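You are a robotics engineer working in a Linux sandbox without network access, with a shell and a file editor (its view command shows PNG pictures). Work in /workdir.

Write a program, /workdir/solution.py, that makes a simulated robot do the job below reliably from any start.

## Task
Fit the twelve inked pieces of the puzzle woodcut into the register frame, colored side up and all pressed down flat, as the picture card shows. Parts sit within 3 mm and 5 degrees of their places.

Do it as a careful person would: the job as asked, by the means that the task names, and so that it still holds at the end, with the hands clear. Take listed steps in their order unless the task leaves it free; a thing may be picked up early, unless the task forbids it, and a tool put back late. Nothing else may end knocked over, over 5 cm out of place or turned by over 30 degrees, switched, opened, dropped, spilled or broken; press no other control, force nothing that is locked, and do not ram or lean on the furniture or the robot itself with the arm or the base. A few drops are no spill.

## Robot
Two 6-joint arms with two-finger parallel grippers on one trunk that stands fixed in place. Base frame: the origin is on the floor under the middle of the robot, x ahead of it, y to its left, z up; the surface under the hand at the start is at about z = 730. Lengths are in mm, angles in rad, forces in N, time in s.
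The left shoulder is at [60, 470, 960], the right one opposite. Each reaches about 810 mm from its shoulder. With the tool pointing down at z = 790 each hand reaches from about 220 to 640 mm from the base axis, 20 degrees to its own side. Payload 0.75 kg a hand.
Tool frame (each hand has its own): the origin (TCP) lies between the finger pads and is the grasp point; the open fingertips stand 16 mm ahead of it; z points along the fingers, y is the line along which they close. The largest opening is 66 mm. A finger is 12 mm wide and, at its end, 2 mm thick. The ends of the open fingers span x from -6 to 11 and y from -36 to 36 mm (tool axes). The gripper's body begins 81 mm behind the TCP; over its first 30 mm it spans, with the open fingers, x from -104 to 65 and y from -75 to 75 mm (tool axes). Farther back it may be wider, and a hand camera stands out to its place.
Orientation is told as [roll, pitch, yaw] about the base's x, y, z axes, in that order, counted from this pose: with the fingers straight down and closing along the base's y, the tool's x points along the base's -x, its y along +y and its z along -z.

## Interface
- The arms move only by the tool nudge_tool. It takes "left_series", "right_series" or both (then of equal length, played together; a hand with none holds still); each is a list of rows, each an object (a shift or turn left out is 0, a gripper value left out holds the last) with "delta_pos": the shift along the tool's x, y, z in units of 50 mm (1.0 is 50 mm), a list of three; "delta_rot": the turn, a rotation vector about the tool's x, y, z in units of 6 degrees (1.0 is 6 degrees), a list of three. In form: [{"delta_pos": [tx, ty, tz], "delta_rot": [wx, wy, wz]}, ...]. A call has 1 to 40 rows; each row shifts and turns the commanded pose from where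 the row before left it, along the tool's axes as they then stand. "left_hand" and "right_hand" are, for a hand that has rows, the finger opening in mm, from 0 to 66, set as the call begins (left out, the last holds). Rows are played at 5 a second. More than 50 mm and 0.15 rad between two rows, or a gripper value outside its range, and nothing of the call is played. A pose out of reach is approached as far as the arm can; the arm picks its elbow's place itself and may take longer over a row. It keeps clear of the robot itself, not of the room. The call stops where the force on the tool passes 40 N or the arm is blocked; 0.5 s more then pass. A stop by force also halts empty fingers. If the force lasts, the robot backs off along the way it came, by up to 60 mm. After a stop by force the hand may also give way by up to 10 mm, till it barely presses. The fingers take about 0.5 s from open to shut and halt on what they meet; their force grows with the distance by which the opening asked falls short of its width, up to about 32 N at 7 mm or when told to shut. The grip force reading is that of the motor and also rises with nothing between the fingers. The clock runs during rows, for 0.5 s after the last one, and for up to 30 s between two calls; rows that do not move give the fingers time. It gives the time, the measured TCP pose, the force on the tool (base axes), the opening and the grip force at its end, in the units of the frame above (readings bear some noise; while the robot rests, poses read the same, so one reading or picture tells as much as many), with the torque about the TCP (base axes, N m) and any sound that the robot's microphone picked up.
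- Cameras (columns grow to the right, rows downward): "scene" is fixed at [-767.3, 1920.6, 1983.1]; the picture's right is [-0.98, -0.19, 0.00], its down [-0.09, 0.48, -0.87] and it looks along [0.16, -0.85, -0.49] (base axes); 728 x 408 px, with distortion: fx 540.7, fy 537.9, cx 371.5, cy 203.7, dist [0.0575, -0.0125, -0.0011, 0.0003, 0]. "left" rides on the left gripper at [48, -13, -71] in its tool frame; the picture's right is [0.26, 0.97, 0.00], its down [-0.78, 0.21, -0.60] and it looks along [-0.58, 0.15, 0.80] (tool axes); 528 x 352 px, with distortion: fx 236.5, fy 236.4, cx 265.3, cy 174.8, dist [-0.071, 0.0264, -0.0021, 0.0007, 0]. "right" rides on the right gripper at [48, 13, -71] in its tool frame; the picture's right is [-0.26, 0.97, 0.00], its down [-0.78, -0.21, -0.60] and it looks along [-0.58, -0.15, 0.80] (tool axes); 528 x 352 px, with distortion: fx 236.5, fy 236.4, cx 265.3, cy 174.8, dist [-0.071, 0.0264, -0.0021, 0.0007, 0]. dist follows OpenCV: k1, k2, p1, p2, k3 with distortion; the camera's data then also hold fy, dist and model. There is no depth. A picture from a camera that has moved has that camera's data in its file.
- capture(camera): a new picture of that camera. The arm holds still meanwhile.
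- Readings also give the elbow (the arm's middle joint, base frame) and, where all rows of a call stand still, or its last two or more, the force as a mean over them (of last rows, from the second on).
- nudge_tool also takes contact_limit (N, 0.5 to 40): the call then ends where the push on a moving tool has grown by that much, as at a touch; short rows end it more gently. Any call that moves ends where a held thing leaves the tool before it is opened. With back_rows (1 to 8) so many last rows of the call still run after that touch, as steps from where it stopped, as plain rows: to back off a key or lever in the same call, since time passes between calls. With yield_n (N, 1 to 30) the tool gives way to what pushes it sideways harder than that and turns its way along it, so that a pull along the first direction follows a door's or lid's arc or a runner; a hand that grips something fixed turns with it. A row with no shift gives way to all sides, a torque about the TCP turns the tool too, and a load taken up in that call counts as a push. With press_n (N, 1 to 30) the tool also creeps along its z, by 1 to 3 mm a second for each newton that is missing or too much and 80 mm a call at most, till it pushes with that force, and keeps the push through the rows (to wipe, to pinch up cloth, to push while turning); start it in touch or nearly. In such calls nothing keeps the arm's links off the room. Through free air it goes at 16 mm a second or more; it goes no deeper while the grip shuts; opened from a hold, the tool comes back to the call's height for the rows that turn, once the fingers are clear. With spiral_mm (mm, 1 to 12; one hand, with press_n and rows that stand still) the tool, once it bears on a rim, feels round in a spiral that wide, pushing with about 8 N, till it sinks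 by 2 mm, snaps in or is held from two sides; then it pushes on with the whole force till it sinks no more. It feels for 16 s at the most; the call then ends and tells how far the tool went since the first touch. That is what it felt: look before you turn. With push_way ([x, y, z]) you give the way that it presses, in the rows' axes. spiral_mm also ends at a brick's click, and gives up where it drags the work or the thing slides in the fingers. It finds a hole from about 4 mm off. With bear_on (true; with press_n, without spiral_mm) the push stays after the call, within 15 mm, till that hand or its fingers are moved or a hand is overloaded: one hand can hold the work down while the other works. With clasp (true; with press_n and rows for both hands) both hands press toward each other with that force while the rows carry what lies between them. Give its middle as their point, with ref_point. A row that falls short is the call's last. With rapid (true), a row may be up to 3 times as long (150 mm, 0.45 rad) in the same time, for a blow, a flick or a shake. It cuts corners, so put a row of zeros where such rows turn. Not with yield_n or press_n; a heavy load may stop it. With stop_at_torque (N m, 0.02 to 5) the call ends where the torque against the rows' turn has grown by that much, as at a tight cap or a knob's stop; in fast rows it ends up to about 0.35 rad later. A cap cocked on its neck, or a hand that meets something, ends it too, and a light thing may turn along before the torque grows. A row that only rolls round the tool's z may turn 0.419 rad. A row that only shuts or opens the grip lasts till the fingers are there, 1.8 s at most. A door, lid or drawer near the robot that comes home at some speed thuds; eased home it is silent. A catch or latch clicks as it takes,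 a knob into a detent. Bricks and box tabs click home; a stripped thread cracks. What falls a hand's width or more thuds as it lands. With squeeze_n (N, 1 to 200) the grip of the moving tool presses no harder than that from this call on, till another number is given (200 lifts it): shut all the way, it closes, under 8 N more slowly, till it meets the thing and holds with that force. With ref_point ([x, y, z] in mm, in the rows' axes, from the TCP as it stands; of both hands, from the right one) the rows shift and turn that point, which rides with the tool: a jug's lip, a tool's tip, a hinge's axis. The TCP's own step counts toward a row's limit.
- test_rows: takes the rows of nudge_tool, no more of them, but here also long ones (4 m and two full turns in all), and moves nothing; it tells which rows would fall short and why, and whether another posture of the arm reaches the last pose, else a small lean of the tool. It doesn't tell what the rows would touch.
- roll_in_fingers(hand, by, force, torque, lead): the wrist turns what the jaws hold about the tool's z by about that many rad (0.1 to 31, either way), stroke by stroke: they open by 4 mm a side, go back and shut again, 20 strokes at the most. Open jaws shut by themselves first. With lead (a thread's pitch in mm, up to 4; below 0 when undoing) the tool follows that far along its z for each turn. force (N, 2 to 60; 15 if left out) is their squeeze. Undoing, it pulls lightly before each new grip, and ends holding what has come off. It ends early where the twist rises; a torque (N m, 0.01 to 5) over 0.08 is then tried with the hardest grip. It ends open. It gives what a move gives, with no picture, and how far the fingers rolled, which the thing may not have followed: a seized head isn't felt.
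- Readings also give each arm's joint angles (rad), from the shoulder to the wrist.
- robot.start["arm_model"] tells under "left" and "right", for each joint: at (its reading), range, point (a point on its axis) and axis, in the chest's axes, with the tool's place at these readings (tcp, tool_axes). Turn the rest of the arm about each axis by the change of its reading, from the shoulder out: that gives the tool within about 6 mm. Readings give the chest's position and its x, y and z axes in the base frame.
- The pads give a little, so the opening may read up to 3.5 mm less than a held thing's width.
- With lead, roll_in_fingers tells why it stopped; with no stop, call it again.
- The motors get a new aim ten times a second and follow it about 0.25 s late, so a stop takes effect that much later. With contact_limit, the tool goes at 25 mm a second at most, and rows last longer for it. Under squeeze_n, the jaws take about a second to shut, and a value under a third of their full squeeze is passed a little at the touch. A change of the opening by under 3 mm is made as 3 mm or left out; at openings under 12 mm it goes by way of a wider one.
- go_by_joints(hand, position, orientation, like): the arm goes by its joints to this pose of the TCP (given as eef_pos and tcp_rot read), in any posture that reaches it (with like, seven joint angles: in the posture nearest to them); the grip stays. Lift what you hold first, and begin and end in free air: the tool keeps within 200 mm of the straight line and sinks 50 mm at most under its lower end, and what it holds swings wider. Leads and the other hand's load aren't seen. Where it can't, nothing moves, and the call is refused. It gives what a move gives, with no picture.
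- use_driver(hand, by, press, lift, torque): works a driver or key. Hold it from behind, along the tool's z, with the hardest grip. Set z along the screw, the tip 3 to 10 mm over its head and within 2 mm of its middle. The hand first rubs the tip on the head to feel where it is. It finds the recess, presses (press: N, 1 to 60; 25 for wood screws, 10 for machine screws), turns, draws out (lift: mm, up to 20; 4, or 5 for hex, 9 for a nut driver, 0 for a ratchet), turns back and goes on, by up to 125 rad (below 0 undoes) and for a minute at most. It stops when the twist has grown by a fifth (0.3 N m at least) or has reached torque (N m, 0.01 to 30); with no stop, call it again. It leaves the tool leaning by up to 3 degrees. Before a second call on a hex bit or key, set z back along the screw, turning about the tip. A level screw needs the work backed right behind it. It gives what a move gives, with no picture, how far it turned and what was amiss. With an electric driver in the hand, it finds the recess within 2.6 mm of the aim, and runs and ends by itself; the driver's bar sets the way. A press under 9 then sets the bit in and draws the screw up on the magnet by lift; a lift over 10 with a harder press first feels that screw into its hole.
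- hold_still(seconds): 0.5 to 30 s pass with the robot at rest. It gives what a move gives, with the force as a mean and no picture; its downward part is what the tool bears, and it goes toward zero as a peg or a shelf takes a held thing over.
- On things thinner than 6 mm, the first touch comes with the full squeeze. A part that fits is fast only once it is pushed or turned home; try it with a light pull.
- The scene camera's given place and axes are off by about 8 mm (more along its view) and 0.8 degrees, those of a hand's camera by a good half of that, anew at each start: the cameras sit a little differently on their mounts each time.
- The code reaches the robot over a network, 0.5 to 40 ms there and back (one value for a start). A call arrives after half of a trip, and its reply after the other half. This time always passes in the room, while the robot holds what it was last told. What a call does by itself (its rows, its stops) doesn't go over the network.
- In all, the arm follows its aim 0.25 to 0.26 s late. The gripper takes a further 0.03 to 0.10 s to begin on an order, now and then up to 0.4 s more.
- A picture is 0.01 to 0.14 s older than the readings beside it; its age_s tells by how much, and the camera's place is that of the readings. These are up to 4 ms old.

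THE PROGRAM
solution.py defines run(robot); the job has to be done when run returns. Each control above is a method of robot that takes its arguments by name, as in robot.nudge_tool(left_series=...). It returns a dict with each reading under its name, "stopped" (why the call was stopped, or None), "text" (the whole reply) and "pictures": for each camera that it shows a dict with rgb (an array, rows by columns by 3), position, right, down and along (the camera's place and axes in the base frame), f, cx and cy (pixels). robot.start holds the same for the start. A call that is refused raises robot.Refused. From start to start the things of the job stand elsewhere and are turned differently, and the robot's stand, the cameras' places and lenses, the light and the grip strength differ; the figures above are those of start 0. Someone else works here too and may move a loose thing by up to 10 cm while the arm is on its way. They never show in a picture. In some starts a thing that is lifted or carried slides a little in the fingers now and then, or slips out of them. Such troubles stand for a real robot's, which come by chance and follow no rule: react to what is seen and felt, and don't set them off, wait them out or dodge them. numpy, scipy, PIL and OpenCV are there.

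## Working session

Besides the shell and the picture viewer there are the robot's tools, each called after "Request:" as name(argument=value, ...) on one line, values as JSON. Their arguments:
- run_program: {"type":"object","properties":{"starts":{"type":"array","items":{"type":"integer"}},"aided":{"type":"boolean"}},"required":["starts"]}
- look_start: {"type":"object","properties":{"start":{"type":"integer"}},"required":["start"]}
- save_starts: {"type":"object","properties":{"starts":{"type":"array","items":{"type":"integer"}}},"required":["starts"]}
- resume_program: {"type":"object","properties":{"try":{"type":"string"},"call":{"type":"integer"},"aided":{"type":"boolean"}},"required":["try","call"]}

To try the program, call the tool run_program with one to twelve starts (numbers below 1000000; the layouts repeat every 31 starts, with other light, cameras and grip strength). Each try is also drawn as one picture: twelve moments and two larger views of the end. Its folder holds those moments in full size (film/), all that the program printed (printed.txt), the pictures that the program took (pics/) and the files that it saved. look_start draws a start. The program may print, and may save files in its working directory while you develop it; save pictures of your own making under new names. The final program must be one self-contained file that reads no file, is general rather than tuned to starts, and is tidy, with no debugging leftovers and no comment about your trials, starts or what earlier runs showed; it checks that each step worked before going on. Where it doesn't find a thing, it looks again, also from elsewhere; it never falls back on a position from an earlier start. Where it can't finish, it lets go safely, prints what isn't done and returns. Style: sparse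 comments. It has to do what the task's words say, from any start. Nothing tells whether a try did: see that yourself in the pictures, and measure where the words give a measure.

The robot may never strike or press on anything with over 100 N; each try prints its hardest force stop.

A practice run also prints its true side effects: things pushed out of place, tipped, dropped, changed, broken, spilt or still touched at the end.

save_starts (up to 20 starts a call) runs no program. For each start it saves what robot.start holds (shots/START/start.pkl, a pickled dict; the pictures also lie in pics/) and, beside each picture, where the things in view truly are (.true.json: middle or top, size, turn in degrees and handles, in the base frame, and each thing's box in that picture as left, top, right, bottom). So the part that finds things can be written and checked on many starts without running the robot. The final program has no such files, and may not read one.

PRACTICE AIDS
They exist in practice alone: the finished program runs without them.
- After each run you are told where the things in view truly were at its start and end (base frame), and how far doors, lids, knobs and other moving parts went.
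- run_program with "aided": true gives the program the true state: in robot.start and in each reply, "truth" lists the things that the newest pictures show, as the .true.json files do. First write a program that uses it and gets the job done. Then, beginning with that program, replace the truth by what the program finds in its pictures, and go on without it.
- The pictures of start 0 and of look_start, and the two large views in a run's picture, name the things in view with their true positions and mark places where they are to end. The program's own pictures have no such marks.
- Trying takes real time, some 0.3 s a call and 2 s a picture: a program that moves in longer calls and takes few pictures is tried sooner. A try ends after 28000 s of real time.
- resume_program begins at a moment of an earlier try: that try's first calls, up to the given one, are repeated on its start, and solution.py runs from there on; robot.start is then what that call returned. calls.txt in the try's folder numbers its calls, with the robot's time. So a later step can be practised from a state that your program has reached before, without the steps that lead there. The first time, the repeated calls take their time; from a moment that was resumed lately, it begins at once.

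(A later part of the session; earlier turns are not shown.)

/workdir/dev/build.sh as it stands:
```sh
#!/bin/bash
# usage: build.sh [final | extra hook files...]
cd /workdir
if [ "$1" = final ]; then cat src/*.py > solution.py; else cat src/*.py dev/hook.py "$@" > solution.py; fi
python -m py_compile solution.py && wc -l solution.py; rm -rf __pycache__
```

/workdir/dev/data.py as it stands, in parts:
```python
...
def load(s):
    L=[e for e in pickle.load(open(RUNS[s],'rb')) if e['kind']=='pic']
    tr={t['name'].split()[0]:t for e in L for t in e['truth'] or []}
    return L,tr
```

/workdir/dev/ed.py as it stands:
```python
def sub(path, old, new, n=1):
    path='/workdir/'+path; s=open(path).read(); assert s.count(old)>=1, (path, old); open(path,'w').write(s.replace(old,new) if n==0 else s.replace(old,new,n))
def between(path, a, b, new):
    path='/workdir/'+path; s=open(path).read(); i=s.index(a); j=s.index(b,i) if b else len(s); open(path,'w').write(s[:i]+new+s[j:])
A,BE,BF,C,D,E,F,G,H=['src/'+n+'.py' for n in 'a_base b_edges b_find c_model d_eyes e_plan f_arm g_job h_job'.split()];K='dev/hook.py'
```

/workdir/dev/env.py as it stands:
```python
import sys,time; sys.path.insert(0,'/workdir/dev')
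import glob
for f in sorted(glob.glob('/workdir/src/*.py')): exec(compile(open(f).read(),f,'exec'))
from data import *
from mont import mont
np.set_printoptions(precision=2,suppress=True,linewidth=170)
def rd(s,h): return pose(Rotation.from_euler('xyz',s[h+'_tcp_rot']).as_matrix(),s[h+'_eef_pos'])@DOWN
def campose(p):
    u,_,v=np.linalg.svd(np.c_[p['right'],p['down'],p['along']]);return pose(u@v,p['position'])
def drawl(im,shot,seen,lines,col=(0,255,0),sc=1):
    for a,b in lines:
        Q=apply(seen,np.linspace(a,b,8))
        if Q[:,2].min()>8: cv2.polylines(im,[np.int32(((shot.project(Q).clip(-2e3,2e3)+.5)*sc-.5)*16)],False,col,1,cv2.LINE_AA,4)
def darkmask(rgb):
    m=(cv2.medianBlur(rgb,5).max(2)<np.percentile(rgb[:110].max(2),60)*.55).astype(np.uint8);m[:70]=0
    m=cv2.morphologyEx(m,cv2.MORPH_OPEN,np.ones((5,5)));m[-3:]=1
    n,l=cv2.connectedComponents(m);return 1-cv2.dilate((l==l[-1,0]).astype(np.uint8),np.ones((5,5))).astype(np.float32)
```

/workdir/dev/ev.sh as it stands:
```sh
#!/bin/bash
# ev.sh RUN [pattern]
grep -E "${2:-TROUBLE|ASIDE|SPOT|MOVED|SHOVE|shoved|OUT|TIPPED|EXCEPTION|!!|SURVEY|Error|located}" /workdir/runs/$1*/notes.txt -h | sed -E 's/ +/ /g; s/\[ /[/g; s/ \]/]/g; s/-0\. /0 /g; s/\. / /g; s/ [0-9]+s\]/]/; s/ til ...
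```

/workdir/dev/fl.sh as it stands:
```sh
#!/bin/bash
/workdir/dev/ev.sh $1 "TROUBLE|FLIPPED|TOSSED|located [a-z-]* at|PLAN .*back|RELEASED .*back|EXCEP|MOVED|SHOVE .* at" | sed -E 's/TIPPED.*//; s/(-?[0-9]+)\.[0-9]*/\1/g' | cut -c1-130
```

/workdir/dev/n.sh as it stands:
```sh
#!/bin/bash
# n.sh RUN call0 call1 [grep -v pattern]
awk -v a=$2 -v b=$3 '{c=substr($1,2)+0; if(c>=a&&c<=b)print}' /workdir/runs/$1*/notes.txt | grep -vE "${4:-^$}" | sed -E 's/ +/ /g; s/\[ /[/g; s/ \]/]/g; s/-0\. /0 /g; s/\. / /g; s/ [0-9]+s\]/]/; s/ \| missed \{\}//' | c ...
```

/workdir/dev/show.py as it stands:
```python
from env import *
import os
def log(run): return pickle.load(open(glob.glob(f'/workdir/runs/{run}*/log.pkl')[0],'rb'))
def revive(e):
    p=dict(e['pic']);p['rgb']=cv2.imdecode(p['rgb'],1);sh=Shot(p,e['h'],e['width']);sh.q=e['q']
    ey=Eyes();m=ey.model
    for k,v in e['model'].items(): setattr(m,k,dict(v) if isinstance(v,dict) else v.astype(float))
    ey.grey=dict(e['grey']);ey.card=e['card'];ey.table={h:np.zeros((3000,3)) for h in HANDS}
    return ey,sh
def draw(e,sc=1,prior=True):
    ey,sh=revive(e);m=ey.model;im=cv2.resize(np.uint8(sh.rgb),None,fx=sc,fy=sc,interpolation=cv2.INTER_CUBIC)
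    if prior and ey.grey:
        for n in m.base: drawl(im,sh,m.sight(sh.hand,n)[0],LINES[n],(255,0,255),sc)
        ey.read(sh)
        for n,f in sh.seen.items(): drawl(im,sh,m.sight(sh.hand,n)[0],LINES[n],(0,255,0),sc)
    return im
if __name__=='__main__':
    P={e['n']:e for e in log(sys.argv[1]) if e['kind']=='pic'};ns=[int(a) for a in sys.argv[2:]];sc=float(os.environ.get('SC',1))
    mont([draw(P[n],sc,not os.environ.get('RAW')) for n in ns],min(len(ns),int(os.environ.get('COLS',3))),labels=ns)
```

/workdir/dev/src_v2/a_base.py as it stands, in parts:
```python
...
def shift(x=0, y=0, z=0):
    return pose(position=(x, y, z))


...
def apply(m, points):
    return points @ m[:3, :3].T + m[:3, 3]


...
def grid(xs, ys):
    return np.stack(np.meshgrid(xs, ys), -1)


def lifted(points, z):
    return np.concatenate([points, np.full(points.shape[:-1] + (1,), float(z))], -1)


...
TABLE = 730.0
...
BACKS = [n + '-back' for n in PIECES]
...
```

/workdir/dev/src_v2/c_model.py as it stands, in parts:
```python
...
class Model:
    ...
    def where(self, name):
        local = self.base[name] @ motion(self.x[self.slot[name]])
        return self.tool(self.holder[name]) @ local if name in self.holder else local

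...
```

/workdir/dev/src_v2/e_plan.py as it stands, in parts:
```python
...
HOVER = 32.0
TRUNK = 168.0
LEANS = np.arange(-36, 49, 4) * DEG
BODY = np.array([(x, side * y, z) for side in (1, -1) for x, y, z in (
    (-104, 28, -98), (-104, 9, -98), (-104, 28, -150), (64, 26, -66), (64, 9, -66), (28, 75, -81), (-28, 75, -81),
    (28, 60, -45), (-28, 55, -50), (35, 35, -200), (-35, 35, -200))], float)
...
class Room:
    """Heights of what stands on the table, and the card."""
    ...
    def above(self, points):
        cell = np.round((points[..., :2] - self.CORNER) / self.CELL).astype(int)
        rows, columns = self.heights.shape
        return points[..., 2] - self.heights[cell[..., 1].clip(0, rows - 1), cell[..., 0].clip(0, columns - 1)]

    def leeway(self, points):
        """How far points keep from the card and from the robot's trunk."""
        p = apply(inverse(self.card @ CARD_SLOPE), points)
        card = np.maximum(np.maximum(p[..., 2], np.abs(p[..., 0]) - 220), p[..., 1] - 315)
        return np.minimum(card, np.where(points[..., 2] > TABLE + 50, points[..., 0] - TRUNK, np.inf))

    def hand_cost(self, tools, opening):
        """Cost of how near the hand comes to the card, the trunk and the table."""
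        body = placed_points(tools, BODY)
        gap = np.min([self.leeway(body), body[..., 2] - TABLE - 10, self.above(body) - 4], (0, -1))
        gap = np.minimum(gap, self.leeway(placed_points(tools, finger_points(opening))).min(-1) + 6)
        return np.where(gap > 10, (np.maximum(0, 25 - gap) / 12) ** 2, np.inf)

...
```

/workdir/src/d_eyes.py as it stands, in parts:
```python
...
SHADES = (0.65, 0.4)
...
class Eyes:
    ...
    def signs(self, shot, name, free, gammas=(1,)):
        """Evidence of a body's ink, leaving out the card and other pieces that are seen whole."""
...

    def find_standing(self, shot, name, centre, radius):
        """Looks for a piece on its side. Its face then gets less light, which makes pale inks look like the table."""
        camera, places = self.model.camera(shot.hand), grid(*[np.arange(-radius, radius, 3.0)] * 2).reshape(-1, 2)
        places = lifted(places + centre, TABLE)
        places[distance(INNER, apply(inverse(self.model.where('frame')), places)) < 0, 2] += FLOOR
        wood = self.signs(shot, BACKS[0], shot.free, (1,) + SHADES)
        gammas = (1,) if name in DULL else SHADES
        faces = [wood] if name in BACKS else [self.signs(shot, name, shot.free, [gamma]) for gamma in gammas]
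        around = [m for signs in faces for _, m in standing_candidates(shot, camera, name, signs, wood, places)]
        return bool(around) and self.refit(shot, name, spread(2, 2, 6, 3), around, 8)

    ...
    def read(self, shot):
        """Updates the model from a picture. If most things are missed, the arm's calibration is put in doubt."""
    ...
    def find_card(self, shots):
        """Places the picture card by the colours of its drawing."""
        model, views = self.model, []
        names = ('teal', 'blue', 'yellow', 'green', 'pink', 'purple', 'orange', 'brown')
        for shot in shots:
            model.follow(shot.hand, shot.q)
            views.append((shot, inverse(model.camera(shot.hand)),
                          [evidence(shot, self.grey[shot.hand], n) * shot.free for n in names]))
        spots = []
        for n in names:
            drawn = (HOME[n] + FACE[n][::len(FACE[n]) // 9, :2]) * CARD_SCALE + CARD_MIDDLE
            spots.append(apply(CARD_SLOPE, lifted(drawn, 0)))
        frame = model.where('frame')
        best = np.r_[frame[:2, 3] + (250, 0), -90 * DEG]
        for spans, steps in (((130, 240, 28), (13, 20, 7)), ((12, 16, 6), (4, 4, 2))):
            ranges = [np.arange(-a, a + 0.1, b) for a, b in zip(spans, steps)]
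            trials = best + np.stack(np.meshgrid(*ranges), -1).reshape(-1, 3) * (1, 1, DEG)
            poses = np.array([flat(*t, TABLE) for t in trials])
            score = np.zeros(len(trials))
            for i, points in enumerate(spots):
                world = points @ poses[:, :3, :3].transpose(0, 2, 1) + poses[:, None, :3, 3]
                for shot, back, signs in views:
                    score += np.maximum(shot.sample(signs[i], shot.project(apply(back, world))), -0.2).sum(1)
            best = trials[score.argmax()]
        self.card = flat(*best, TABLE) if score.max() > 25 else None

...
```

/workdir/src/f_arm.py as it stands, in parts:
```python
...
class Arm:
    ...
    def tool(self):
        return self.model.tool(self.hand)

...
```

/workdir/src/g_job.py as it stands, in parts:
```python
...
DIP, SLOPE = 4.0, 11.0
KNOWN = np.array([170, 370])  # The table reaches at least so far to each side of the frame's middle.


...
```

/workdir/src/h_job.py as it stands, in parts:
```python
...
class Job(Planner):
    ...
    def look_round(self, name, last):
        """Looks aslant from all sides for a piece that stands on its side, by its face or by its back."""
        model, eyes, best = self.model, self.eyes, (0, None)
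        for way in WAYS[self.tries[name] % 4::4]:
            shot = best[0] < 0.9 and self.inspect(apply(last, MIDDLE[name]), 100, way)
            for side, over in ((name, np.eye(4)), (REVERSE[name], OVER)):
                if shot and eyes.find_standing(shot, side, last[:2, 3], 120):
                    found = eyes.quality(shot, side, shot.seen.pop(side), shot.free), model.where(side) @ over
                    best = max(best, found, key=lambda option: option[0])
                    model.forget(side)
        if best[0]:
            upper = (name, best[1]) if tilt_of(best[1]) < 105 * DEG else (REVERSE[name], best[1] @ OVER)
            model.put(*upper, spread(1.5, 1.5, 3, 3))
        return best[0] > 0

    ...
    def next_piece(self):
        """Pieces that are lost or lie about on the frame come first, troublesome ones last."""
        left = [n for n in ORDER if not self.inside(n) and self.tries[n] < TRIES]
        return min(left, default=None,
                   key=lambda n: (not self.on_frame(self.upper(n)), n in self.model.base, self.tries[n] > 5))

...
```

View /tmp/m.png

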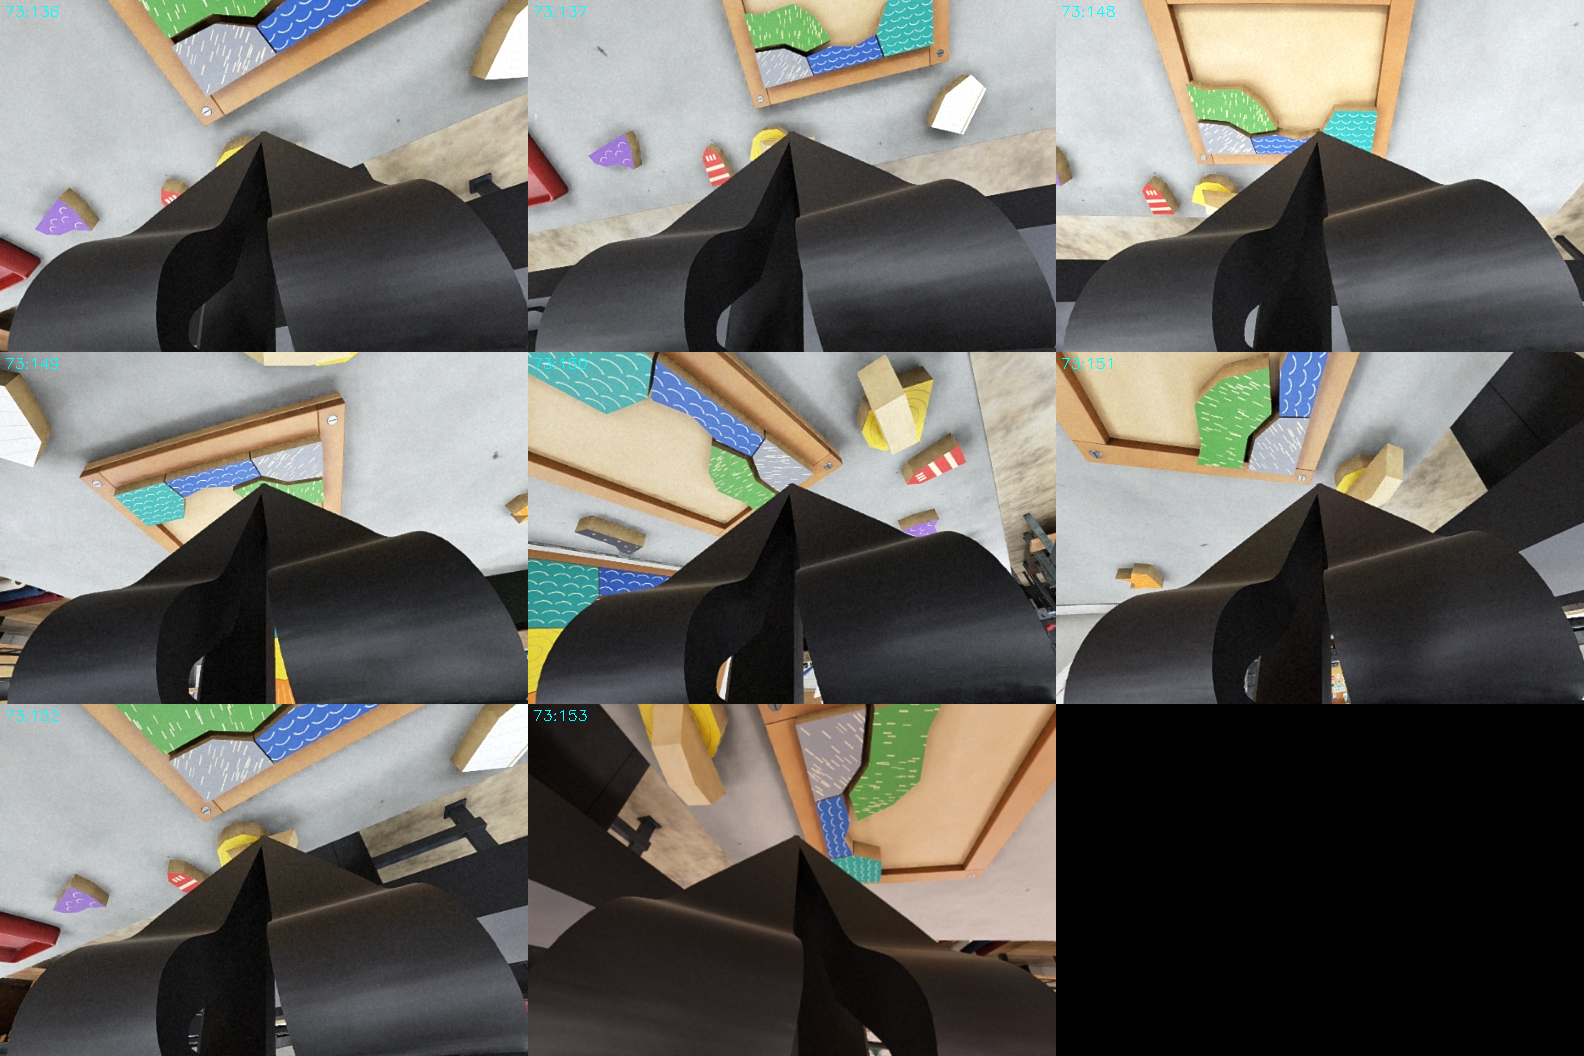

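```bash
cd /workdir/dev; grep -n "brown" ../runs/051_start673/notes.txt | tail -2 | cut -c1-200; python - <<'E'
from ed import *
between(D,'    def find_standing(self, shot, name, centre, radius):','        gammas = (1,)','''    def find_standing(self, shot, name, places):
        """Looks for a piece on its side. Its face then gets less light, which makes pale inks look like the table."""
        camera, wood = self.model.camera(shot.hand), self.signs(shot, BACKS[0], shot.free, (1,) + SHADES)
''')
sub(H,'''        model, eyes, best = self.model, self.eyes, (0, None)
''','''        model, eyes, best = self.model, self.eyes, (0, None)
        places = grid(*[np.arange(-120, 120, 3.0)] * 2).reshape(-1, 2) + last[:2, 3]
        places = np.c_[places, -Room(eyes).above(lifted(places, 0))]
''')
sub(H,"eyes.find_standing(shot, side, last[:2, 3], 120)","eyes.find_standing(shot, side, places)")
sub(H,"n in self.model.base, self.tries[n] > 5))","self.tries[n] > 5, n in self.model.base))")
E
python - <<'E'
import pickle
L=[e for e in pickle.load(open('/workdir/runs/051_start673/log.pkl','rb')) if e['kind']=='pic' and 'brown' in e['truth']];last=None
for e in L:
    t=e['truth']['brown'];k=(t['centre'],t['tilt'])
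    if k!=last: print(e['n'],k)
    last=k
E
cd /workdir; echo "PFLIP, PTOSS = 0.75, 1" > /tmp/res.py; dev/build.sh /tmp/res.py dev/x_flip.py
```

```text
2101:[1314 p476 2384s]   shoved red by [ 0.7  2.3 -0. ] off [-0.5 -1.2  0.   0.   0.   0.3]  TIPPED brown 90
2135:[1338 p484 2416s]   RELEASED pink off [-0.4 -0.9  0.   0.   0.  -0.9]  true [441. -35. 748.] yaw -91.0 tilt 0 TIPPED brown 90
1 ([430.0, -226.0, 739.0], 0)
121 ([428.0, -215.0, 779.0], 1)
122 ([422.0, -238.0, 795.0], 90)
123 ([424.0, -238.0, 755.0], 90)
125 ([408.0, -282.0, 739.0], 180)
135 ([407.0, -283.0, 778.0], 180)
136 ([290.0, 24.0, 764.0], 90)
334 ([291.0, 23.0, 802.0], 90)
335 ([196.0, -17.0, 62.0], 90)
2446 solution.py
```

Request:
run_program(starts=[674,675], aided=true)

```text
start 674: the program ran to its end; ended at 2248 s after 1263 calls; force stops 1, the hardest at 40 N; side effects: none; picture: runs/052_start674/film.png
truly, at the start (base frame, mm): grey woodcut piece middle [370.0, 459.0, 739.0], turned -151.0 degrees; blue woodcut piece middle [440.0, 372.0, 739.0], turned 87.0 degrees; teal woodcut piece middle [356.0, -92.0, 739.0], turned 178.0 degrees; green woodcut piece middle [551.0, -124.0, 739.0], turned -83.0 degrees; brown woodcut piece middle [339.0, -246.0, 739.0], turned -144.0 degrees; yellow woodcut piece middle [344.0, 302.0, 739.0], turned -136.0 degrees; white woodcut piece middle [271.0, -107.0, 739.0], turned -118.0 degrees; pink woodcut piece middle [556.0, -263.0, 739.0], turned 14.0 degrees; red woodcut piece middle [541.0, 396.0, 739.0], turned -6.0 degrees; black woodcut piece middle [588.0, -24.0, 739.0], turned 21.0 degrees; purple woodcut piece middle [519.0, 508.0, 739.0], turned 109.0 degrees; orange woodcut piece middle [566.0, 197.0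, 739.0], turned 154.0 degrees
truly, at the end (base frame, mm): grey woodcut piece middle [381.0, 153.0, 748.0], turned -90.0 degrees; blue woodcut piece middle [374.0, 90.0, 748.0], turned -89.0 degrees; teal woodcut piece middle [387.0, 27.0, 748.0], turned -90.0 degrees; green woodcut piece middle [407.0, 140.0, 748.0], turned -90.0 degrees; brown woodcut piece middle [396.0, 77.0, 748.0], turned -88.0 degrees; yellow woodcut piece middle [438.0, 26.0, 748.0], turned -90.0 degrees; white woodcut piece middle [445.0, 73.0, 748.0], turned -90.0 degrees; pink woodcut piece middle [443.0, 114.0, 748.0], turned -88.0 degrees; red woodcut piece middle [456.0, 147.0, 748.0], turned -90.0 degrees; black woodcut piece middle [464.0, 164.0, 748.0], turned -90.0 degrees; purple woodcut piece middle [475.0, 109.0, 748.0], turned -90.0 degrees; orange woodcut piece middle [471.0, 38.0, 748.0], turned -90.0 degrees; scrap tray middle [350.0, 610.0, 745.0], turned -90.0 degrees; knurled end nut middle [550.0, 710.0, 738.0], turned -90.0 degrees; roller handle middle [560.0, 790.0, 752.0], turned -90.0 degrees
{'grey': 1, 'blue': 3, 'teal': 3, 'green': 1, 'brown': 4, 'orange': 6, 'yellow': 2, 'purple': 1, 'black': 3, 'white': 1, 'red': 4, 'pink': 2}
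All twelve pieces lie in their places, pressed flat.
{'SURVEY:': 1, 'PLAN': 34, 'RELEASED': 28, 'TROUBLE': 3, 'IN': 12, 'SHOVE': 19, 'FLIPPED': 7, 'SPOT': 163, 'TOSSED': 7, 'ROUND': 8} inside 12
clock 2248.1 calls 1263 pics 427 cpu 318

start 675: the program ran to its end; ended at 2523 s after 1390 calls; force stops 0; side effects: none; picture: runs/052_start675/film.png
truly, at the start (base frame, mm): grey woodcut piece middle [581.0, 289.0, 739.0], turned -98.0 degrees; blue woodcut piece middle [616.0, -47.0, 739.0], turned 66.0 degrees; teal woodcut piece middle [323.0, -101.0, 739.0], turned 83.0 degrees; green woodcut piece middle [354.0, -202.0, 739.0], turned 126.0 degrees; brown woodcut piece middle [513.0, -328.0, 739.0], turned 15.0 degrees; yellow woodcut piece middle [360.0, 190.0, 739.0], turned 49.0 degrees; white woodcut piece middle [388.0, -331.0, 739.0], turned 56.0 degrees; pink woodcut piece middle [658.0, -321.0, 739.0], turned 100.0 degrees; red woodcut piece middle [618.0, -204.0, 739.0], turned 87.0 degrees; black woodcut piece middle [508.0, -261.0, 739.0], turned 100.0 degrees; purple woodcut piece middle [473.0, 308.0, 739.0], turned 1.0 degrees; orange woodcut piece middle [553.0, 201.0, 739.0], turned 15.0 degrees
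truly, at the end (base frame, mm): grey woodcut piece middle [431.0, 53.0, 748.0], turned -90.0 degrees; blue woodcut piece middle [424.0, -10.0, 748.0], turned -90.0 degrees; teal woodcut piece middle [437.0, -72.0, 748.0], turned -90.0 degrees; green woodcut piece middle [458.0, 41.0, 748.0], turned -90.0 degrees; brown woodcut piece middle [445.0, -22.0, 748.0], turned -90.0 degrees; yellow woodcut piece middle [487.0, -73.0, 748.0], turned -90.0 degrees; white woodcut piece middle [495.0, -25.0, 748.0], turned -91.0 degrees; pink woodcut piece middle [492.0, 17.0, 748.0], turned -90.0 degrees; red woodcut piece middle [507.0, 47.0, 748.0], turned -90.0 degrees; black woodcut piece middle [514.0, 64.0, 748.0], turned -90.0 degrees; purple woodcut piece middle [525.0, 8.0, 748.0], turned -90.0 degrees; orange woodcut piece middle [521.0, -62.0, 748.0], turned -90.0 degrees; scrap tray middle [400.0, 510.0, 745.0], turned -90.0 degrees; knurled end nut middle [600.0, 610.0, 738.0], turned -90.0 degrees; roller handle middle [610.0, 690.0, 752.0], turned -90.0 degrees; roller spindle middle [430.0, 800.0, 846.0], turned -90.0 degrees
{'grey': 4, 'blue': 2, 'teal': 3, 'green': 1, 'brown': 1, 'orange': 2, 'yellow': 4, 'purple': 1, 'black': 5, 'white': 7, 'red': 1, 'pink': 2}
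All twelve pieces lie in their places, pressed flat.
{'SURVEY:': 1, 'PLAN': 37, 'RELEASED': 34, 'SPOT': 170, 'ROUND': 6, 'SHOVE': 13, 'FLIPPED': 7, 'TOSSED': 7, 'TROUBLE': 4, 'IN': 12, 'MOVED': 1} inside 12
clock 2522.6 calls 1390 pics 475 cpu 317
```

```bash
cd /workdir; rm -rf dev/src_v2; cp -r src dev/src_v2; grep -n -B9 -A8 '!! .*force' runs/052_start674/notes.txt | sed -E 's/ +/ /g' | cut -c1-220; dev/fl.sh 052_start674 | grep -B1 TROUBLE; dev/fl.sh 052_start675 | grep -B1 TROUBLE;  dev/fl.sh 052_start675 | grep white
```

```text
25-[58 p23 80s] grip 43.6 -> 43.7 0.0
26-[59 p23 82s] slide by [ 0. 0. 38.] err [ 0. -0. 0.5] F [0.1, 1.3, -3.3]
27-[60 p24 82s] look left seen orange frame grey blue | missed {}
28-[60 p24 82s] RELEASED grey at [378.8 390.8 730. -0. 0. 119.9] true [ 381. 391. 739.] yaw 120.0 tilt 0
29-[60 p24 82s] PLAN grey left g 22 cost 4.1 w 34.7 lean -44 at [378.8 390.8 730. -0. 0. 119.9] stage None
30-[61 p24 90s] travel left err [-0. -1. 0.2] q [-0.2, 0.36, 2.41, 1.36, 0.77, 0.57]
31-[62 p25 90s] look left seen yellow grey blue | missed {}
32-[62 p25 90s] place grey at [ 379.1 390.8 730. 0. 0. 119.8] true [ 381. 391. 739.] yaw 120.0 tilt 0
33-[63 p25 92s] slide by [ -0.3 1. -30.3] err [ 0.1 0.6 -0.7] F [-3.2, -0.1, 2.1]
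34:[64 p25 93s] !! stopped in row 5 (left hand): the force on the tool passed its limit at 40 N (the readings are from after the stop); the commanded pose is now the measured one []
35-[64 p25 93s] TROUBLE stopped in row 5 (left hand): the force on the tool passed its limit at 40 N (the readings are from after the stop); the commanded pose is now the measured one
36-[67 p25 101s] travel left err [-0.1 1.4 0. ] q [0.25, 0.16, 2.11, -0.03, 0.87, 0.54]
37-[68 p26 101s] look left seen orange grey blue | missed {}
38-[68 p26 101s] located grey at [379.1 390.8 730. 0. -0. 119.7] true [ 381. 391. 739.] yaw 120.0 tilt 0
39-[68 p26 101s] PLAN grey left g 8 cost 0.7 w 34.7 lean -4 at [379.1 390.8 730. 0. -0. 119.7] stage None
40-[69 p26 105s] travel left err [ 0.8 -0.1 -1.2] q [0.3, 0.32, 2.11, -0.11, 0.76, -0.76]
41-[70 p27 105s] look left seen orange frame grey blue | missed {}
42-[70 p27 105s] place grey at [379. 390.8 730. -0. -0. 119.9] true [ 381. 391. 739.] yaw 120.0 tilt 0
[64 p25] TROUBLE stopped in row 5 (left hand): the force on the tool passed its limit at 40 N (the readings are from after the sto
--
[470 p163] PLAN brown-back left g 44 cost 11 w 31 lean -44 off [65 -4 19 -3 -0 -14] stage None
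[476 p164] TROUBLE the grip is wrong
--
[1128 p382] PLAN red-back left g 176 cost 8 w 26 lean -44 off [75 -90 18 0 0 -130] stage None
[1133 p383] TROUBLE the grip is wrong
[171 p68] SHOVE grey-back left [-28 -0 -0] at [368 241 733 -58 48 -86]
[176 p69] TROUBLE the fingers do not get down
--
[229 p91] located grey at [408 227 730 0 0 113] true [406 231 739] yaw 115 tilt 0
[252 p99] TROUBLE it is not seen under the hand
--
[525 p186] TOSSED brown true [492 -47 748] yaw -125 tilt 0
[574 p202] TROUBLE the fingers do not get down
--
[1059 p349] RELEASED white-back at [451 -243 761 2 -126 -125] true [454 -232 762] yaw 3 tilt 90 
[1167 p402] TROUBLE it is not to be seen
[1002 p331] SHOVE white-back right [0 28 -0] at [410 -287 761 89 -0 -0]
[1012 p333] FLIPPED white true [413 -261 739] yaw -177 tilt 180
[1028 p341] located white-back at [409 -263 730 0 0 2] true [413 -261 739] yaw -177 tilt 180
[1039 p343] TOSSED white true [449 -32 766] yaw 12 tilt 180
[1043 p345] PLAN white-back right g 0 cost 1 w 41 lean -44 off [7 -45 18 0 0 -77] stage None
[1059 p349] RELEASED white-back at [451 -243 761 2 -126 -125] true [454 -232 762] yaw 3 tilt 90 
[1366 p468] located white at [441 -248 730 0 0 -3] true [446 -245 739] yaw -3 tilt 0
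```

```bash
cd /workdir/dev; python - <<'E'
from show import *
L=log('052_start674');e=[e for e in L if e['kind']=='pic' and e['n']==25][0];ey,sh=revive(e);m=ey.model
p=[e for e in L if e['kind']=='play' and e['call']==63][0]
t=shift(z=-14)@m.tool('left',p['q']);print(apply(t,BODY).round(0)[[0,1,2,11,12,13]])
for e in L:
    if e['kind']=='pic' and 'scrap' in e['truth']: print(e['truth']['scrap']);break
for k in ('knurled','roller'):
  for e in L:
    if e['kind']=='pic' and k in e['truth']: print(e['truth'][k]);break
E
```

```text
[[292. 520. 750.]
 [309. 528. 750.]
 [277. 553. 788.]
 [343. 543. 750.]
 [326. 535. 750.]
 [328. 576. 787.]]
{'name': 'scrap tray', 'centre': [350.0, 610.0, 745.0], 'size': [140.0, 120.0, 30.0], 'yaw': -90.0, 'tilt': 0, 'foot_top_z': [730.0, 760.0]}
{'name': 'knurled end nut', 'centre': [550.0, 710.0, 738.0], 'size': [26.0, 25.0, 17.0], 'yaw': -90.0, 'tilt': 0, 'foot_top_z': [730.0, 747.0]}
{'name': 'roller spindle', 'centre': [380.0, 900.0, 846.0], 'size': [44.0, 44.0, 220.0], 'yaw': -90.0, 'tilt': 0, 'foot_top_z': [736.0, 955.0]}
```

```bash
cd /workdir/dev; python - <<'E'
from ed import *
sub(G,"KNOWN = np.array([170, 370])  # The table reaches at least so far to each side of the frame's middle.\n","")
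sub(E,"TRUNK = 168.0\n","TRUNK = 168.0\nKNOWN = np.array([170, 400])  # Farther than this from the frame's middle, the table may end or hold other things.\n")
sub(E,'''        frame = model.where('frame')
        if self.card is None:
            self.card = frame @ shift(y=160)''','''        self.frame = frame = model.where('frame')
        if self.card is None:
            self.card = frame @ shift(y=160)''')
sub(E,'''        gap = np.min([self.leeway(body), body[..., 2] - TABLE - 10, self.above(body) - 4], (0, -1))
''','''        ground = TABLE + np.where(np.abs(body[..., 1] - self.frame[1, 3]) < KNOWN[1], 10, 28)
        gap = np.min([self.leeway(body), body[..., 2] - ground, self.above(body) - 4], (0, -1))
''')
E
cd /workdir; awk 'length>120{print FILENAME": "FNR}' src/*.py; dev/build.sh; python -m pyflakes --version 2>/dev/null; cat src/*.py > /tmp/all.py; python - <<'E'
import ast,re,collections
s=open('/tmp/all.py').read();t=ast.parse(s);c=collections.Counter(re.findall(r'[A-Za-z_]\w*',s))
names={n.name for n in ast.walk(t) if isinstance(n,(ast.FunctionDef,ast.ClassDef))}|{x.id for n in t.body if isinstance(n,ast.Assign) for x in ast.walk(n) if isinstance(x,ast.Name) and isinstance(x.ctx,ast.Store)}
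print('unused',[n for n in names if c[n]<2])
for f in ast.walk(t):
    if isinstance(f,ast.FunctionDef):
        st={x.id for x in ast.walk(f) if isinstance(x,ast.Name) and isinstance(x.ctx,ast.Store)}|{a.arg for a in f.args.args};ld={x.id for x in ast.walk(f) if isinstance(x,ast.Name) and isinstance(x.ctx,ast.Load)}
        if st-ld-{'_','self'}: print(f.name,st-ld-{'_','self'})
E
```

```text
2391 solution.py
unused ['run']
```

Request:
run_program(starts=[23,676,677,678,679,680], aided=true)

```text
start 23: the program ran to its end; ended at 880 s after 562 calls; force stops 0; side effects: none; picture: runs/053_start23/film.png
truly, at the start (base frame, mm): grey woodcut piece middle [370.0, 459.0, 739.0], turned -151.0 degrees; blue woodcut piece middle [440.0, 372.0, 739.0], turned 87.0 degrees; teal woodcut piece middle [356.0, -92.0, 739.0], turned 178.0 degrees; green woodcut piece middle [551.0, -124.0, 739.0], turned -83.0 degrees; brown woodcut piece middle [339.0, -246.0, 739.0], turned -144.0 degrees; yellow woodcut piece middle [344.0, 302.0, 739.0], turned -136.0 degrees; white woodcut piece middle [271.0, -107.0, 739.0], turned -118.0 degrees; pink woodcut piece middle [556.0, -263.0, 739.0], turned 14.0 degrees; red woodcut piece middle [541.0, 396.0, 739.0], turned -6.0 degrees; black woodcut piece middle [588.0, -24.0, 739.0], turned 21.0 degrees; purple woodcut piece middle [519.0, 508.0, 739.0], turned 109.0 degrees; orange woodcut piece middle [566.0, 197.0, 739.0], turned 154.0 degrees
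truly, at the end (base frame, mm): grey woodcut piece middle [381.0, 153.0, 748.0], turned -90.0 degrees; blue woodcut piece middle [374.0, 90.0, 748.0], turned -90.0 degrees; teal woodcut piece middle [387.0, 28.0, 748.0], turned -90.0 degrees; green woodcut piece middle [407.0, 141.0, 748.0], turned -90.0 degrees; brown woodcut piece middle [395.0, 78.0, 748.0], turned -89.0 degrees; yellow woodcut piece middle [438.0, 27.0, 748.0], turned -90.0 degrees; white woodcut piece middle [443.0, 74.0, 748.0], turned -90.0 degrees; pink woodcut piece middle [442.0, 114.0, 748.0], turned -90.0 degrees; red woodcut piece middle [456.0, 147.0, 748.0], turned -89.0 degrees; black woodcut piece middle [464.0, 164.0, 748.0], turned -90.0 degrees; purple woodcut piece middle [475.0, 110.0, 748.0], turned -90.0 degrees; orange woodcut piece middle [471.0, 38.0, 748.0], turned -90.0 degrees; scrap tray middle [350.0, 610.0, 745.0], turned -90.0 degrees; knurled end nut middle [550.0, 710.0, 738.0], turned -90.0 degrees; roller handle middle [560.0, 790.0, 752.0], turned -90.0 degrees
All twelve pieces lie in their places, pressed flat.
{'SURVEY:': 1, 'PLAN': 15, 'IN': 12, 'RELEASED': 14, 'SHOVE': 3, 'OUT': 1, 'TROUBLE': 1, 'SPOT': 14, 'ROUND': 1, 'PRESS': 12} inside 12
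clock 880.4 calls 562 pics 183 cpu 71

start 676: the program ran to its end; ended at 734 s after 488 calls; force stops 0; side effects: none; picture: runs/053_start676/film.png
truly, at the start (base frame, mm): grey woodcut piece middle [358.0, 466.0, 739.0], turned 10.0 degrees; blue woodcut piece middle [573.0, 245.0, 739.0], turned 17.0 degrees; teal woodcut piece middle [667.0, -193.0, 739.0], turned -53.0 degrees; green woodcut piece middle [474.0, -168.0, 739.0], turned 57.0 degrees; brown woodcut piece middle [293.0, 99.0, 739.0], turned -139.0 degrees; yellow woodcut piece middle [413.0, 283.0, 739.0], turned -149.0 degrees; white woodcut piece middle [336.0, -116.0, 739.0], turned -93.0 degrees; pink woodcut piece middle [491.0, -46.0, 739.0], turned 48.0 degrees; red woodcut piece middle [535.0, 46.0, 739.0], turned 16.0 degrees; purple woodcut piece middle [690.0, 385.0, 739.0], turned 52.0 degrees; orange woodcut piece middle [495.0, 472.0, 739.0], turned -71.0 degrees; picture card middle [762.0, 93.0, 863.0], turned -88.0 degrees
truly, at the end (base frame, mm): grey woodcut piece middle [381.0, 203.0, 748.0], turned -90.0 degrees; blue woodcut piece middle [374.0, 140.0, 748.0], turned -90.0 degrees; teal woodcut piece middle [387.0, 77.0, 748.0], turned -90.0 degrees; green woodcut piece middle [407.0, 191.0, 748.0], turned -90.0 degrees; brown woodcut piece middle [395.0, 127.0, 748.0], turned -90.0 degrees; yellow woodcut piece middle [438.0, 76.0, 748.0], turned -91.0 degrees; white woodcut piece middle [443.0, 125.0, 748.0], turned -90.0 degrees; pink woodcut piece middle [444.0, 164.0, 748.0], turned -90.0 degrees; red woodcut piece middle [456.0, 197.0, 748.0], turned -90.0 degrees; black woodcut piece middle [464.0, 214.0, 748.0], turned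 -90.0 degrees; purple woodcut piece middle [475.0, 158.0, 748.0], turned -90.0 degrees; orange woodcut piece middle [471.0, 88.0, 748.0], turned -90.0 degrees; scrap tray middle [350.0, 660.0, 745.0], turned -90.0 degrees; knurled end nut middle [550.0, 760.0, 738.0], turned -90.0 degrees
All twelve pieces lie in their places, pressed flat.
{'SURVEY:': 1, 'PLAN': 14, 'IN': 12, 'RELEASED': 14, 'SHOVE': 4, 'PRESS': 12} inside 12
clock 734.1 calls 488 pics 146 cpu 44

start 677: the program ran to its end; ended at 809 s after 505 calls; force stops 0; side effects: none; picture: runs/053_start677/film.png
truly, at the start (base frame, mm): grey woodcut piece middle [284.0, 342.0, 739.0], turned 116.0 degrees; blue woodcut piece middle [512.0, 392.0, 739.0], turned -38.0 degrees; teal woodcut piece middle [476.0, -114.0, 739.0], turned -177.0 degrees; green woodcut piece middle [291.0, 31.0, 739.0], turned 108.0 degrees; brown woodcut piece middle [575.0, -137.0, 739.0], turned 48.0 degrees; yellow woodcut piece middle [400.0, 211.0, 739.0], turned 44.0 degrees; white woodcut piece middle [459.0, -288.0, 739.0], turned 21.0 degrees; pink woodcut piece middle [335.0, -173.0, 739.0], turned 137.0 degrees; red woodcut piece middle [589.0, 125.0, 739.0], turned 95.0 degrees; black woodcut piece middle [572.0, 35.0, 739.0], turned 153.0 degrees; purple woodcut piece middle [369.0, 308.0, 739.0], turned 92.0 degrees; orange woodcut piece middle [515.0, 273.0, 739.0], turned 129.0 degrees; picture card middle [742.0, -3.0, 863.0], turned -93.0 degrees
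truly, at the end (base frame, mm): grey woodcut piece middle [381.0, 103.0, 748.0], turned -90.0 degrees; blue woodcut piece middle [374.0, 40.0, 748.0], turned -90.0 degrees; teal woodcut piece middle [387.0, -22.0, 748.0], turned -90.0 degrees; green woodcut piece middle [408.0, 90.0, 748.0], turned -90.0 degrees; brown woodcut piece middle [396.0, 27.0, 748.0], turned -90.0 degrees; yellow woodcut piece middle [438.0, -24.0, 748.0], turned -90.0 degrees; white woodcut piece middle [444.0, 23.0, 748.0], turned -90.0 degrees; pink woodcut piece middle [441.0, 64.0, 748.0], turned -89.0 degrees; red woodcut piece middle [456.0, 97.0, 748.0], turned -90.0 degrees; black woodcut piece middle [464.0, 114.0, 748.0], turned -90.0 degrees; purple woodcut piece middle [475.0, 58.0, 748.0], turned -90.0 degrees; orange woodcut piece middle [471.0, -12.0, 748.0], turned -90.0 degrees; scrap tray middle [350.0, 560.0, 745.0], turned -90.0 degrees; knurled end nut middle [550.0, 660.0, 738.0], turned -90.0 degrees; roller handle middle [560.0, 740.0, 752.0], turned -90.0 degrees; roller spindle middle [380.0, 850.0, 846.0], turned -90.0 degrees
All twelve pieces lie in their places, pressed flat.
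{'SURVEY:': 1, 'PLAN': 16, 'IN': 12, 'RELEASED': 16, 'SHOVE': 4, 'TROUBLE': 1, 'ASIDE': 1, 'PRESS': 12} inside 12
clock 809.2 calls 505 pics 145 cpu 41

start 678: the program ran to its end; ended at 742 s after 457 calls; force stops 0; side effects: none; picture: runs/053_start678/film.png
truly, at the start (base frame, mm): grey woodcut piece middle [517.0, 291.0, 739.0], turned 113.0 degrees; blue woodcut piece middle [344.0, 439.0, 739.0], turned -160.0 degrees; teal woodcut piece middle [590.0, -180.0, 739.0], turned 105.0 degrees; green woodcut piece middle [420.0, -108.0, 739.0], turned -5.0 degrees; brown woodcut piece middle [501.0, -289.0, 739.0], turned 67.0 degrees; yellow woodcut piece middle [588.0, -31.0, 739.0], turned 0.0 degrees; white woodcut piece middle [292.0, -236.0, 739.0], turned 4.0 degrees; pink woodcut piece middle [617.0, -306.0, 739.0], turned -66.0 degrees; red woodcut piece middle [551.0, 64.0, 739.0], turned 97.0 degrees; black woodcut piece middle [285.0, 70.0, 739.0], turned 50.0 degrees; purple woodcut piece middle [295.0, 200.0, 739.0], turned -165.0 degrees; orange woodcut piece middle [406.0, 319.0, 739.0], turned -10.0 degrees
truly, at the end (base frame, mm): grey woodcut piece middle [381.0, 103.0, 748.0], turned -90.0 degrees; blue woodcut piece middle [374.0, 40.0, 748.0], turned -90.0 degrees; teal woodcut piece middle [387.0, -23.0, 748.0], turned -90.0 degrees; green woodcut piece middle [407.0, 91.0, 748.0], turned -90.0 degrees; brown woodcut piece middle [395.0, 27.0, 748.0], turned -90.0 degrees; yellow woodcut piece middle [437.0, -24.0, 748.0], turned -90.0 degrees; white woodcut piece middle [443.0, 24.0, 748.0], turned -90.0 degrees; pink woodcut piece middle [444.0, 66.0, 748.0], turned -91.0 degrees; red woodcut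 piece middle [455.0, 97.0, 748.0], turned -90.0 degrees; black woodcut piece middle [463.0, 113.0, 748.0], turned -90.0 degrees; purple woodcut piece middle [475.0, 58.0, 748.0], turned -90.0 degrees; orange woodcut piece middle [471.0, -12.0, 748.0], turned -90.0 degrees; scrap tray middle [350.0, 560.0, 745.0], turned -90.0 degrees; knurled end nut middle [550.0, 660.0, 738.0], turned -90.0 degrees; roller handle middle [560.0, 740.0, 752.0], turned -90.0 degrees
All twelve pieces lie in their places, pressed flat.
{'SURVEY:': 1, 'PLAN': 15, 'IN': 12, 'RELEASED': 14, 'SHOVE': 3, 'SPOT': 1, 'MOVED': 1, 'PRESS': 12} inside 12
clock 742.4 calls 457 pics 136 cpu 39

start 679: the program ran to its end; ended at 840 s after 509 calls; force stops 0; side effects: none; picture: runs/053_start679/film.png
truly, at the start (base frame, mm): grey woodcut piece middle [328.0, 361.0, 739.0], turned -85.0 degrees; blue woodcut piece middle [544.0, 254.0, 739.0], turned 37.0 degrees; teal woodcut piece middle [527.0, -144.0, 739.0], turned 39.0 degrees; green woodcut piece middle [423.0, -75.0, 739.0], turned -100.0 degrees; brown woodcut piece middle [563.0, -66.0, 739.0], turned 180.0 degrees; yellow woodcut piece middle [421.0, 316.0, 739.0], turned 10.0 degrees; white woodcut piece middle [419.0, -241.0, 739.0], turned 103.0 degrees; pink woodcut piece middle [628.0, -164.0, 739.0], turned 37.0 degrees; red woodcut piece middle [610.0, 125.0, 739.0], turned 147.0 degrees; black woodcut piece middle [570.0, -245.0, 739.0], turned -88.0 degrees; purple woodcut piece middle [333.0, 125.0, 739.0], turned -87.0 degrees; orange woodcut piece middle [762.0, 295.0, 739.0], turned -178.0 degrees
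truly, at the end (base frame, mm): blue woodcut piece middle [424.0, 89.0, 748.0], turned -90.0 degrees; teal woodcut piece middle [437.0, 27.0, 748.0], turned -90.0 degrees; green woodcut piece middle [457.0, 140.0, 748.0], turned -90.0 degrees; brown woodcut piece middle [445.0, 77.0, 748.0], turned -89.0 degrees; yellow woodcut piece middle [487.0, 26.0, 748.0], turned -90.0 degrees; white woodcut piece middle [494.0, 73.0, 748.0], turned -90.0 degrees; pink woodcut piece middle [491.0, 116.0, 748.0], turned -90.0 degrees; red woodcut piece middle [506.0, 146.0, 748.0], turned -90.0 degrees; black woodcut piece middle [513.0, 164.0, 748.0], turned -90.0 degrees; purple woodcut piece middle [524.0, 109.0, 748.0], turned -90.0 degrees; orange woodcut piece middle [521.0, 38.0, 748.0], turned -90.0 degrees; scrap tray middle [400.0, 610.0, 745.0], turned -90.0 degrees; knurled end nut middle [600.0, 710.0, 738.0], turned -90.0 degrees
All twelve pieces lie in their places, pressed flat.
{'SURVEY:': 1, 'PLAN': 18, 'IN': 12, 'RELEASED': 17, 'SHOVE': 3, 'TROUBLE': 1, 'SPOT': 1, 'PRESS': 12} inside 12
clock 840.0 calls 509 pics 147 cpu 45

start 680: the program ran to its end; ended at 792 s after 485 calls; force stops 0; side effects: none; picture: runs/053_start680/film.png
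truly, at the start (base frame, mm): grey woodcut piece middle [461.0, 185.0, 739.0], turned 4.0 degrees; blue woodcut piece middle [620.0, 166.0, 739.0], turned -124.0 degrees; teal woodcut piece middle [654.0, -140.0, 739.0], turned -116.0 degrees; green woodcut piece middle [342.0, -110.0, 739.0], turned 93.0 degrees; brown woodcut piece middle [392.0, -225.0, 739.0], turned 157.0 degrees; yellow woodcut piece middle [369.0, 178.0, 739.0], turned -12.0 degrees; white woodcut piece middle [499.0, -278.0, 739.0], turned 18.0 degrees; pink woodcut piece middle [645.0, 52.0, 739.0], turned -128.0 degrees; red woodcut piece middle [358.0, 274.0, 739.0], turned -31.0 degrees; black woodcut piece middle [299.0, 11.0, 739.0], turned -177.0 degrees; purple woodcut piece middle [336.0, 387.0, 739.0], turned 21.0 degrees; orange woodcut piece middle [690.0, 346.0, 739.0], turned -116.0 degrees
truly, at the end (base frame, mm): grey woodcut piece middle [431.0, 53.0, 748.0], turned -90.0 degrees; blue woodcut piece middle [424.0, -10.0, 748.0], turned -90.0 degrees; teal woodcut piece middle [437.0, -71.0, 748.0], turned -90.0 degrees; green woodcut piece middle [458.0, 40.0, 748.0], turned -90.0 degrees; brown woodcut piece middle [446.0, -23.0, 748.0], turned -90.0 degrees; yellow woodcut piece middle [486.0, -74.0, 748.0], turned -90.0 degrees; white woodcut piece middle [494.0, -26.0, 748.0], turned -90.0 degrees; pink woodcut piece middle [493.0, 15.0, 748.0], turned -90.0 degrees; red woodcut piece middle [508.0, 46.0, 748.0], turned -90.0 degrees; black woodcut piece middle [514.0, 63.0, 748.0], turned -90.0 degrees; purple woodcut piece middle [525.0, 9.0, 748.0], turned -90.0 degrees; orange woodcut piece middle [521.0, -61.0, 748.0], turned -90.0 degrees; scrap tray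 middle [400.0, 510.0, 745.0], turned -90.0 degrees; knurled end nut middle [600.0, 610.0, 738.0], turned -90.0 degrees; roller handle middle [610.0, 690.0, 752.0], turned -90.0 degrees; roller spindle middle [430.0, 800.0, 846.0], turned -90.0 degrees
All twelve pieces lie in their places, pressed flat.
{'SURVEY:': 1, 'PLAN': 16, 'SPOT': 3, 'TROUBLE': 1, 'IN': 12, 'RELEASED': 14, 'SHOVE': 6, 'PRESS': 12} inside 12
clock 792.2 calls 485 pics 144 cpu 45
```

```bash
cd /workdir; cat dev/fin.sh; python - <<'E'
import pickle
L=[e for e in pickle.load(open('/workdir/runs/053_start679/log.pkl','rb')) if e['kind']=='pic']
print(L[-1]['n'],[(e['n'],e['truth']['grey']['centre'],e['truth']['grey']['yaw'],e['truth']['grey']['tilt']) for e in L if 'grey' in e['truth']][-1])
E
for r in 23 677 679 680; do echo == $r; dev/fl.sh 053_start$r | grep -B1 -A3 TROUBLE; done; diff <(cat dev/src_v1/*.py) <(cat src/*.py) | grep -c '^>'
```

```text
#!/bin/bash
for d in /workdir/runs/$1*; do echo -n "$(basename $d) "; grep -E "^\[.*\] end" $d/notes.txt | sed -E 's/.*end //; s/off//; s/\[/ /; s/\]//' | awk '{r=sqrt($2*$2+$3*$3); if(r>m){m=r;n=$1}; y=$7<0?-$7:$7; if(y>w)w=y; if($4>z)z=$4} END {printf "max off %.1f %s yaw %.1f z %.1f\n", m,n,w,z}'; done
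147 (147, [431.0, 153.0, 748.0], -90.0, 0)
== 23
[62 p29] located white at [269 -108 730 0 0 -118] true [271 -107 739] yaw -118 tilt 0
[384 p127] TROUBLE stopped in row 4 (right hand): the held thing left the tool; the commanded pose is now the measured one
[461 p162] located pink at [437 -181 730 0 0 -148] true [440 -180 739] yaw -148 tilt 0
== 677
[297 p96] TROUBLE it is not seen in the hand
== 679
[352 p111] TROUBLE the grip is wrong
[356 p112] located red at [624 104 730 0 0 -161] true [623 105 739] yaw -161 tilt 0
== 680
[47 p21] TROUBLE it is not seen under the hand
[51 p23] located grey at [524 172 730 0 0 4] true [522 175 739] yaw 5 tilt 0
[71 p30] SHOVE blue left [-29 29 0] at [622 161 730 0 0 -124]
[82 p33] located blue at [596 186 730 0 0 -127] true [594 191 739] yaw -127 tilt 0
215
```

```bash
cd /workdir; dev/n.sh 053_start680 1 140 "travel|slide" | grep -B12 -A12 TROUBLE | cut -c1-170
```

```text
[20 p8] grip 66 -> 66.0 0.0
[22 p9] grip 0 -> 0.0 16.0
[26 p11] grip 0 -> 0.0 16.2
[41 p18] grip 66 -> 66.0 0.1
[43 p19] grip 0 -> 0.0 16.7
[44 p20] SURVEY: missing []
[44 p20] PLAN grey left g 9 cost 0.6 w 34.7 lean 0 at [463.8 183.3 730 0 0 3.6] stage None
[47 p21] look left seen yellow frame | missed {'grey': 1.0}
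[47 p21] refit grey False
[47 p21] refit grey False
[47 p21] find_tipped grey False
[47 p21] SPOT grey False unknown true [522 175 739.] yaw 5.0 tilt 0
[47 p21] TROUBLE it is not seen under the hand
[49 p22] look left seen frame red | missed {'grey': 1.0}
[49 p22] refit grey False
[49 p22] refit grey True
[49 p22] find_tipped grey True
[49 p22] SPOT grey False unknown true [522 175 739.] yaw 5.0 tilt 0
[51 p23] look left seen purple frame red | missed {'pink': 0.33}
[51 p23] SPOT grey True at [524.6 172.7 730 0 0 4.3] true [522 175 739.] yaw 5.0 tilt 0
[51 p23] located grey at [524.6 172.7 730 0 0 4.3] true [522 175 739.] yaw 5.0 tilt 0
[51 p23] PLAN grey left g 31 cost 0.6 w 34.7 lean 0 at [524.6 172.7 730 0 0 4.3] stage None
[53 p24] look left seen frame blue grey
[53 p24] place grey at [524.9 172.4 730 0 0 4.1] true [522 175 739.] yaw 5.0 tilt 0
[56 p24] grip 0 -> 33.6 21.7
```

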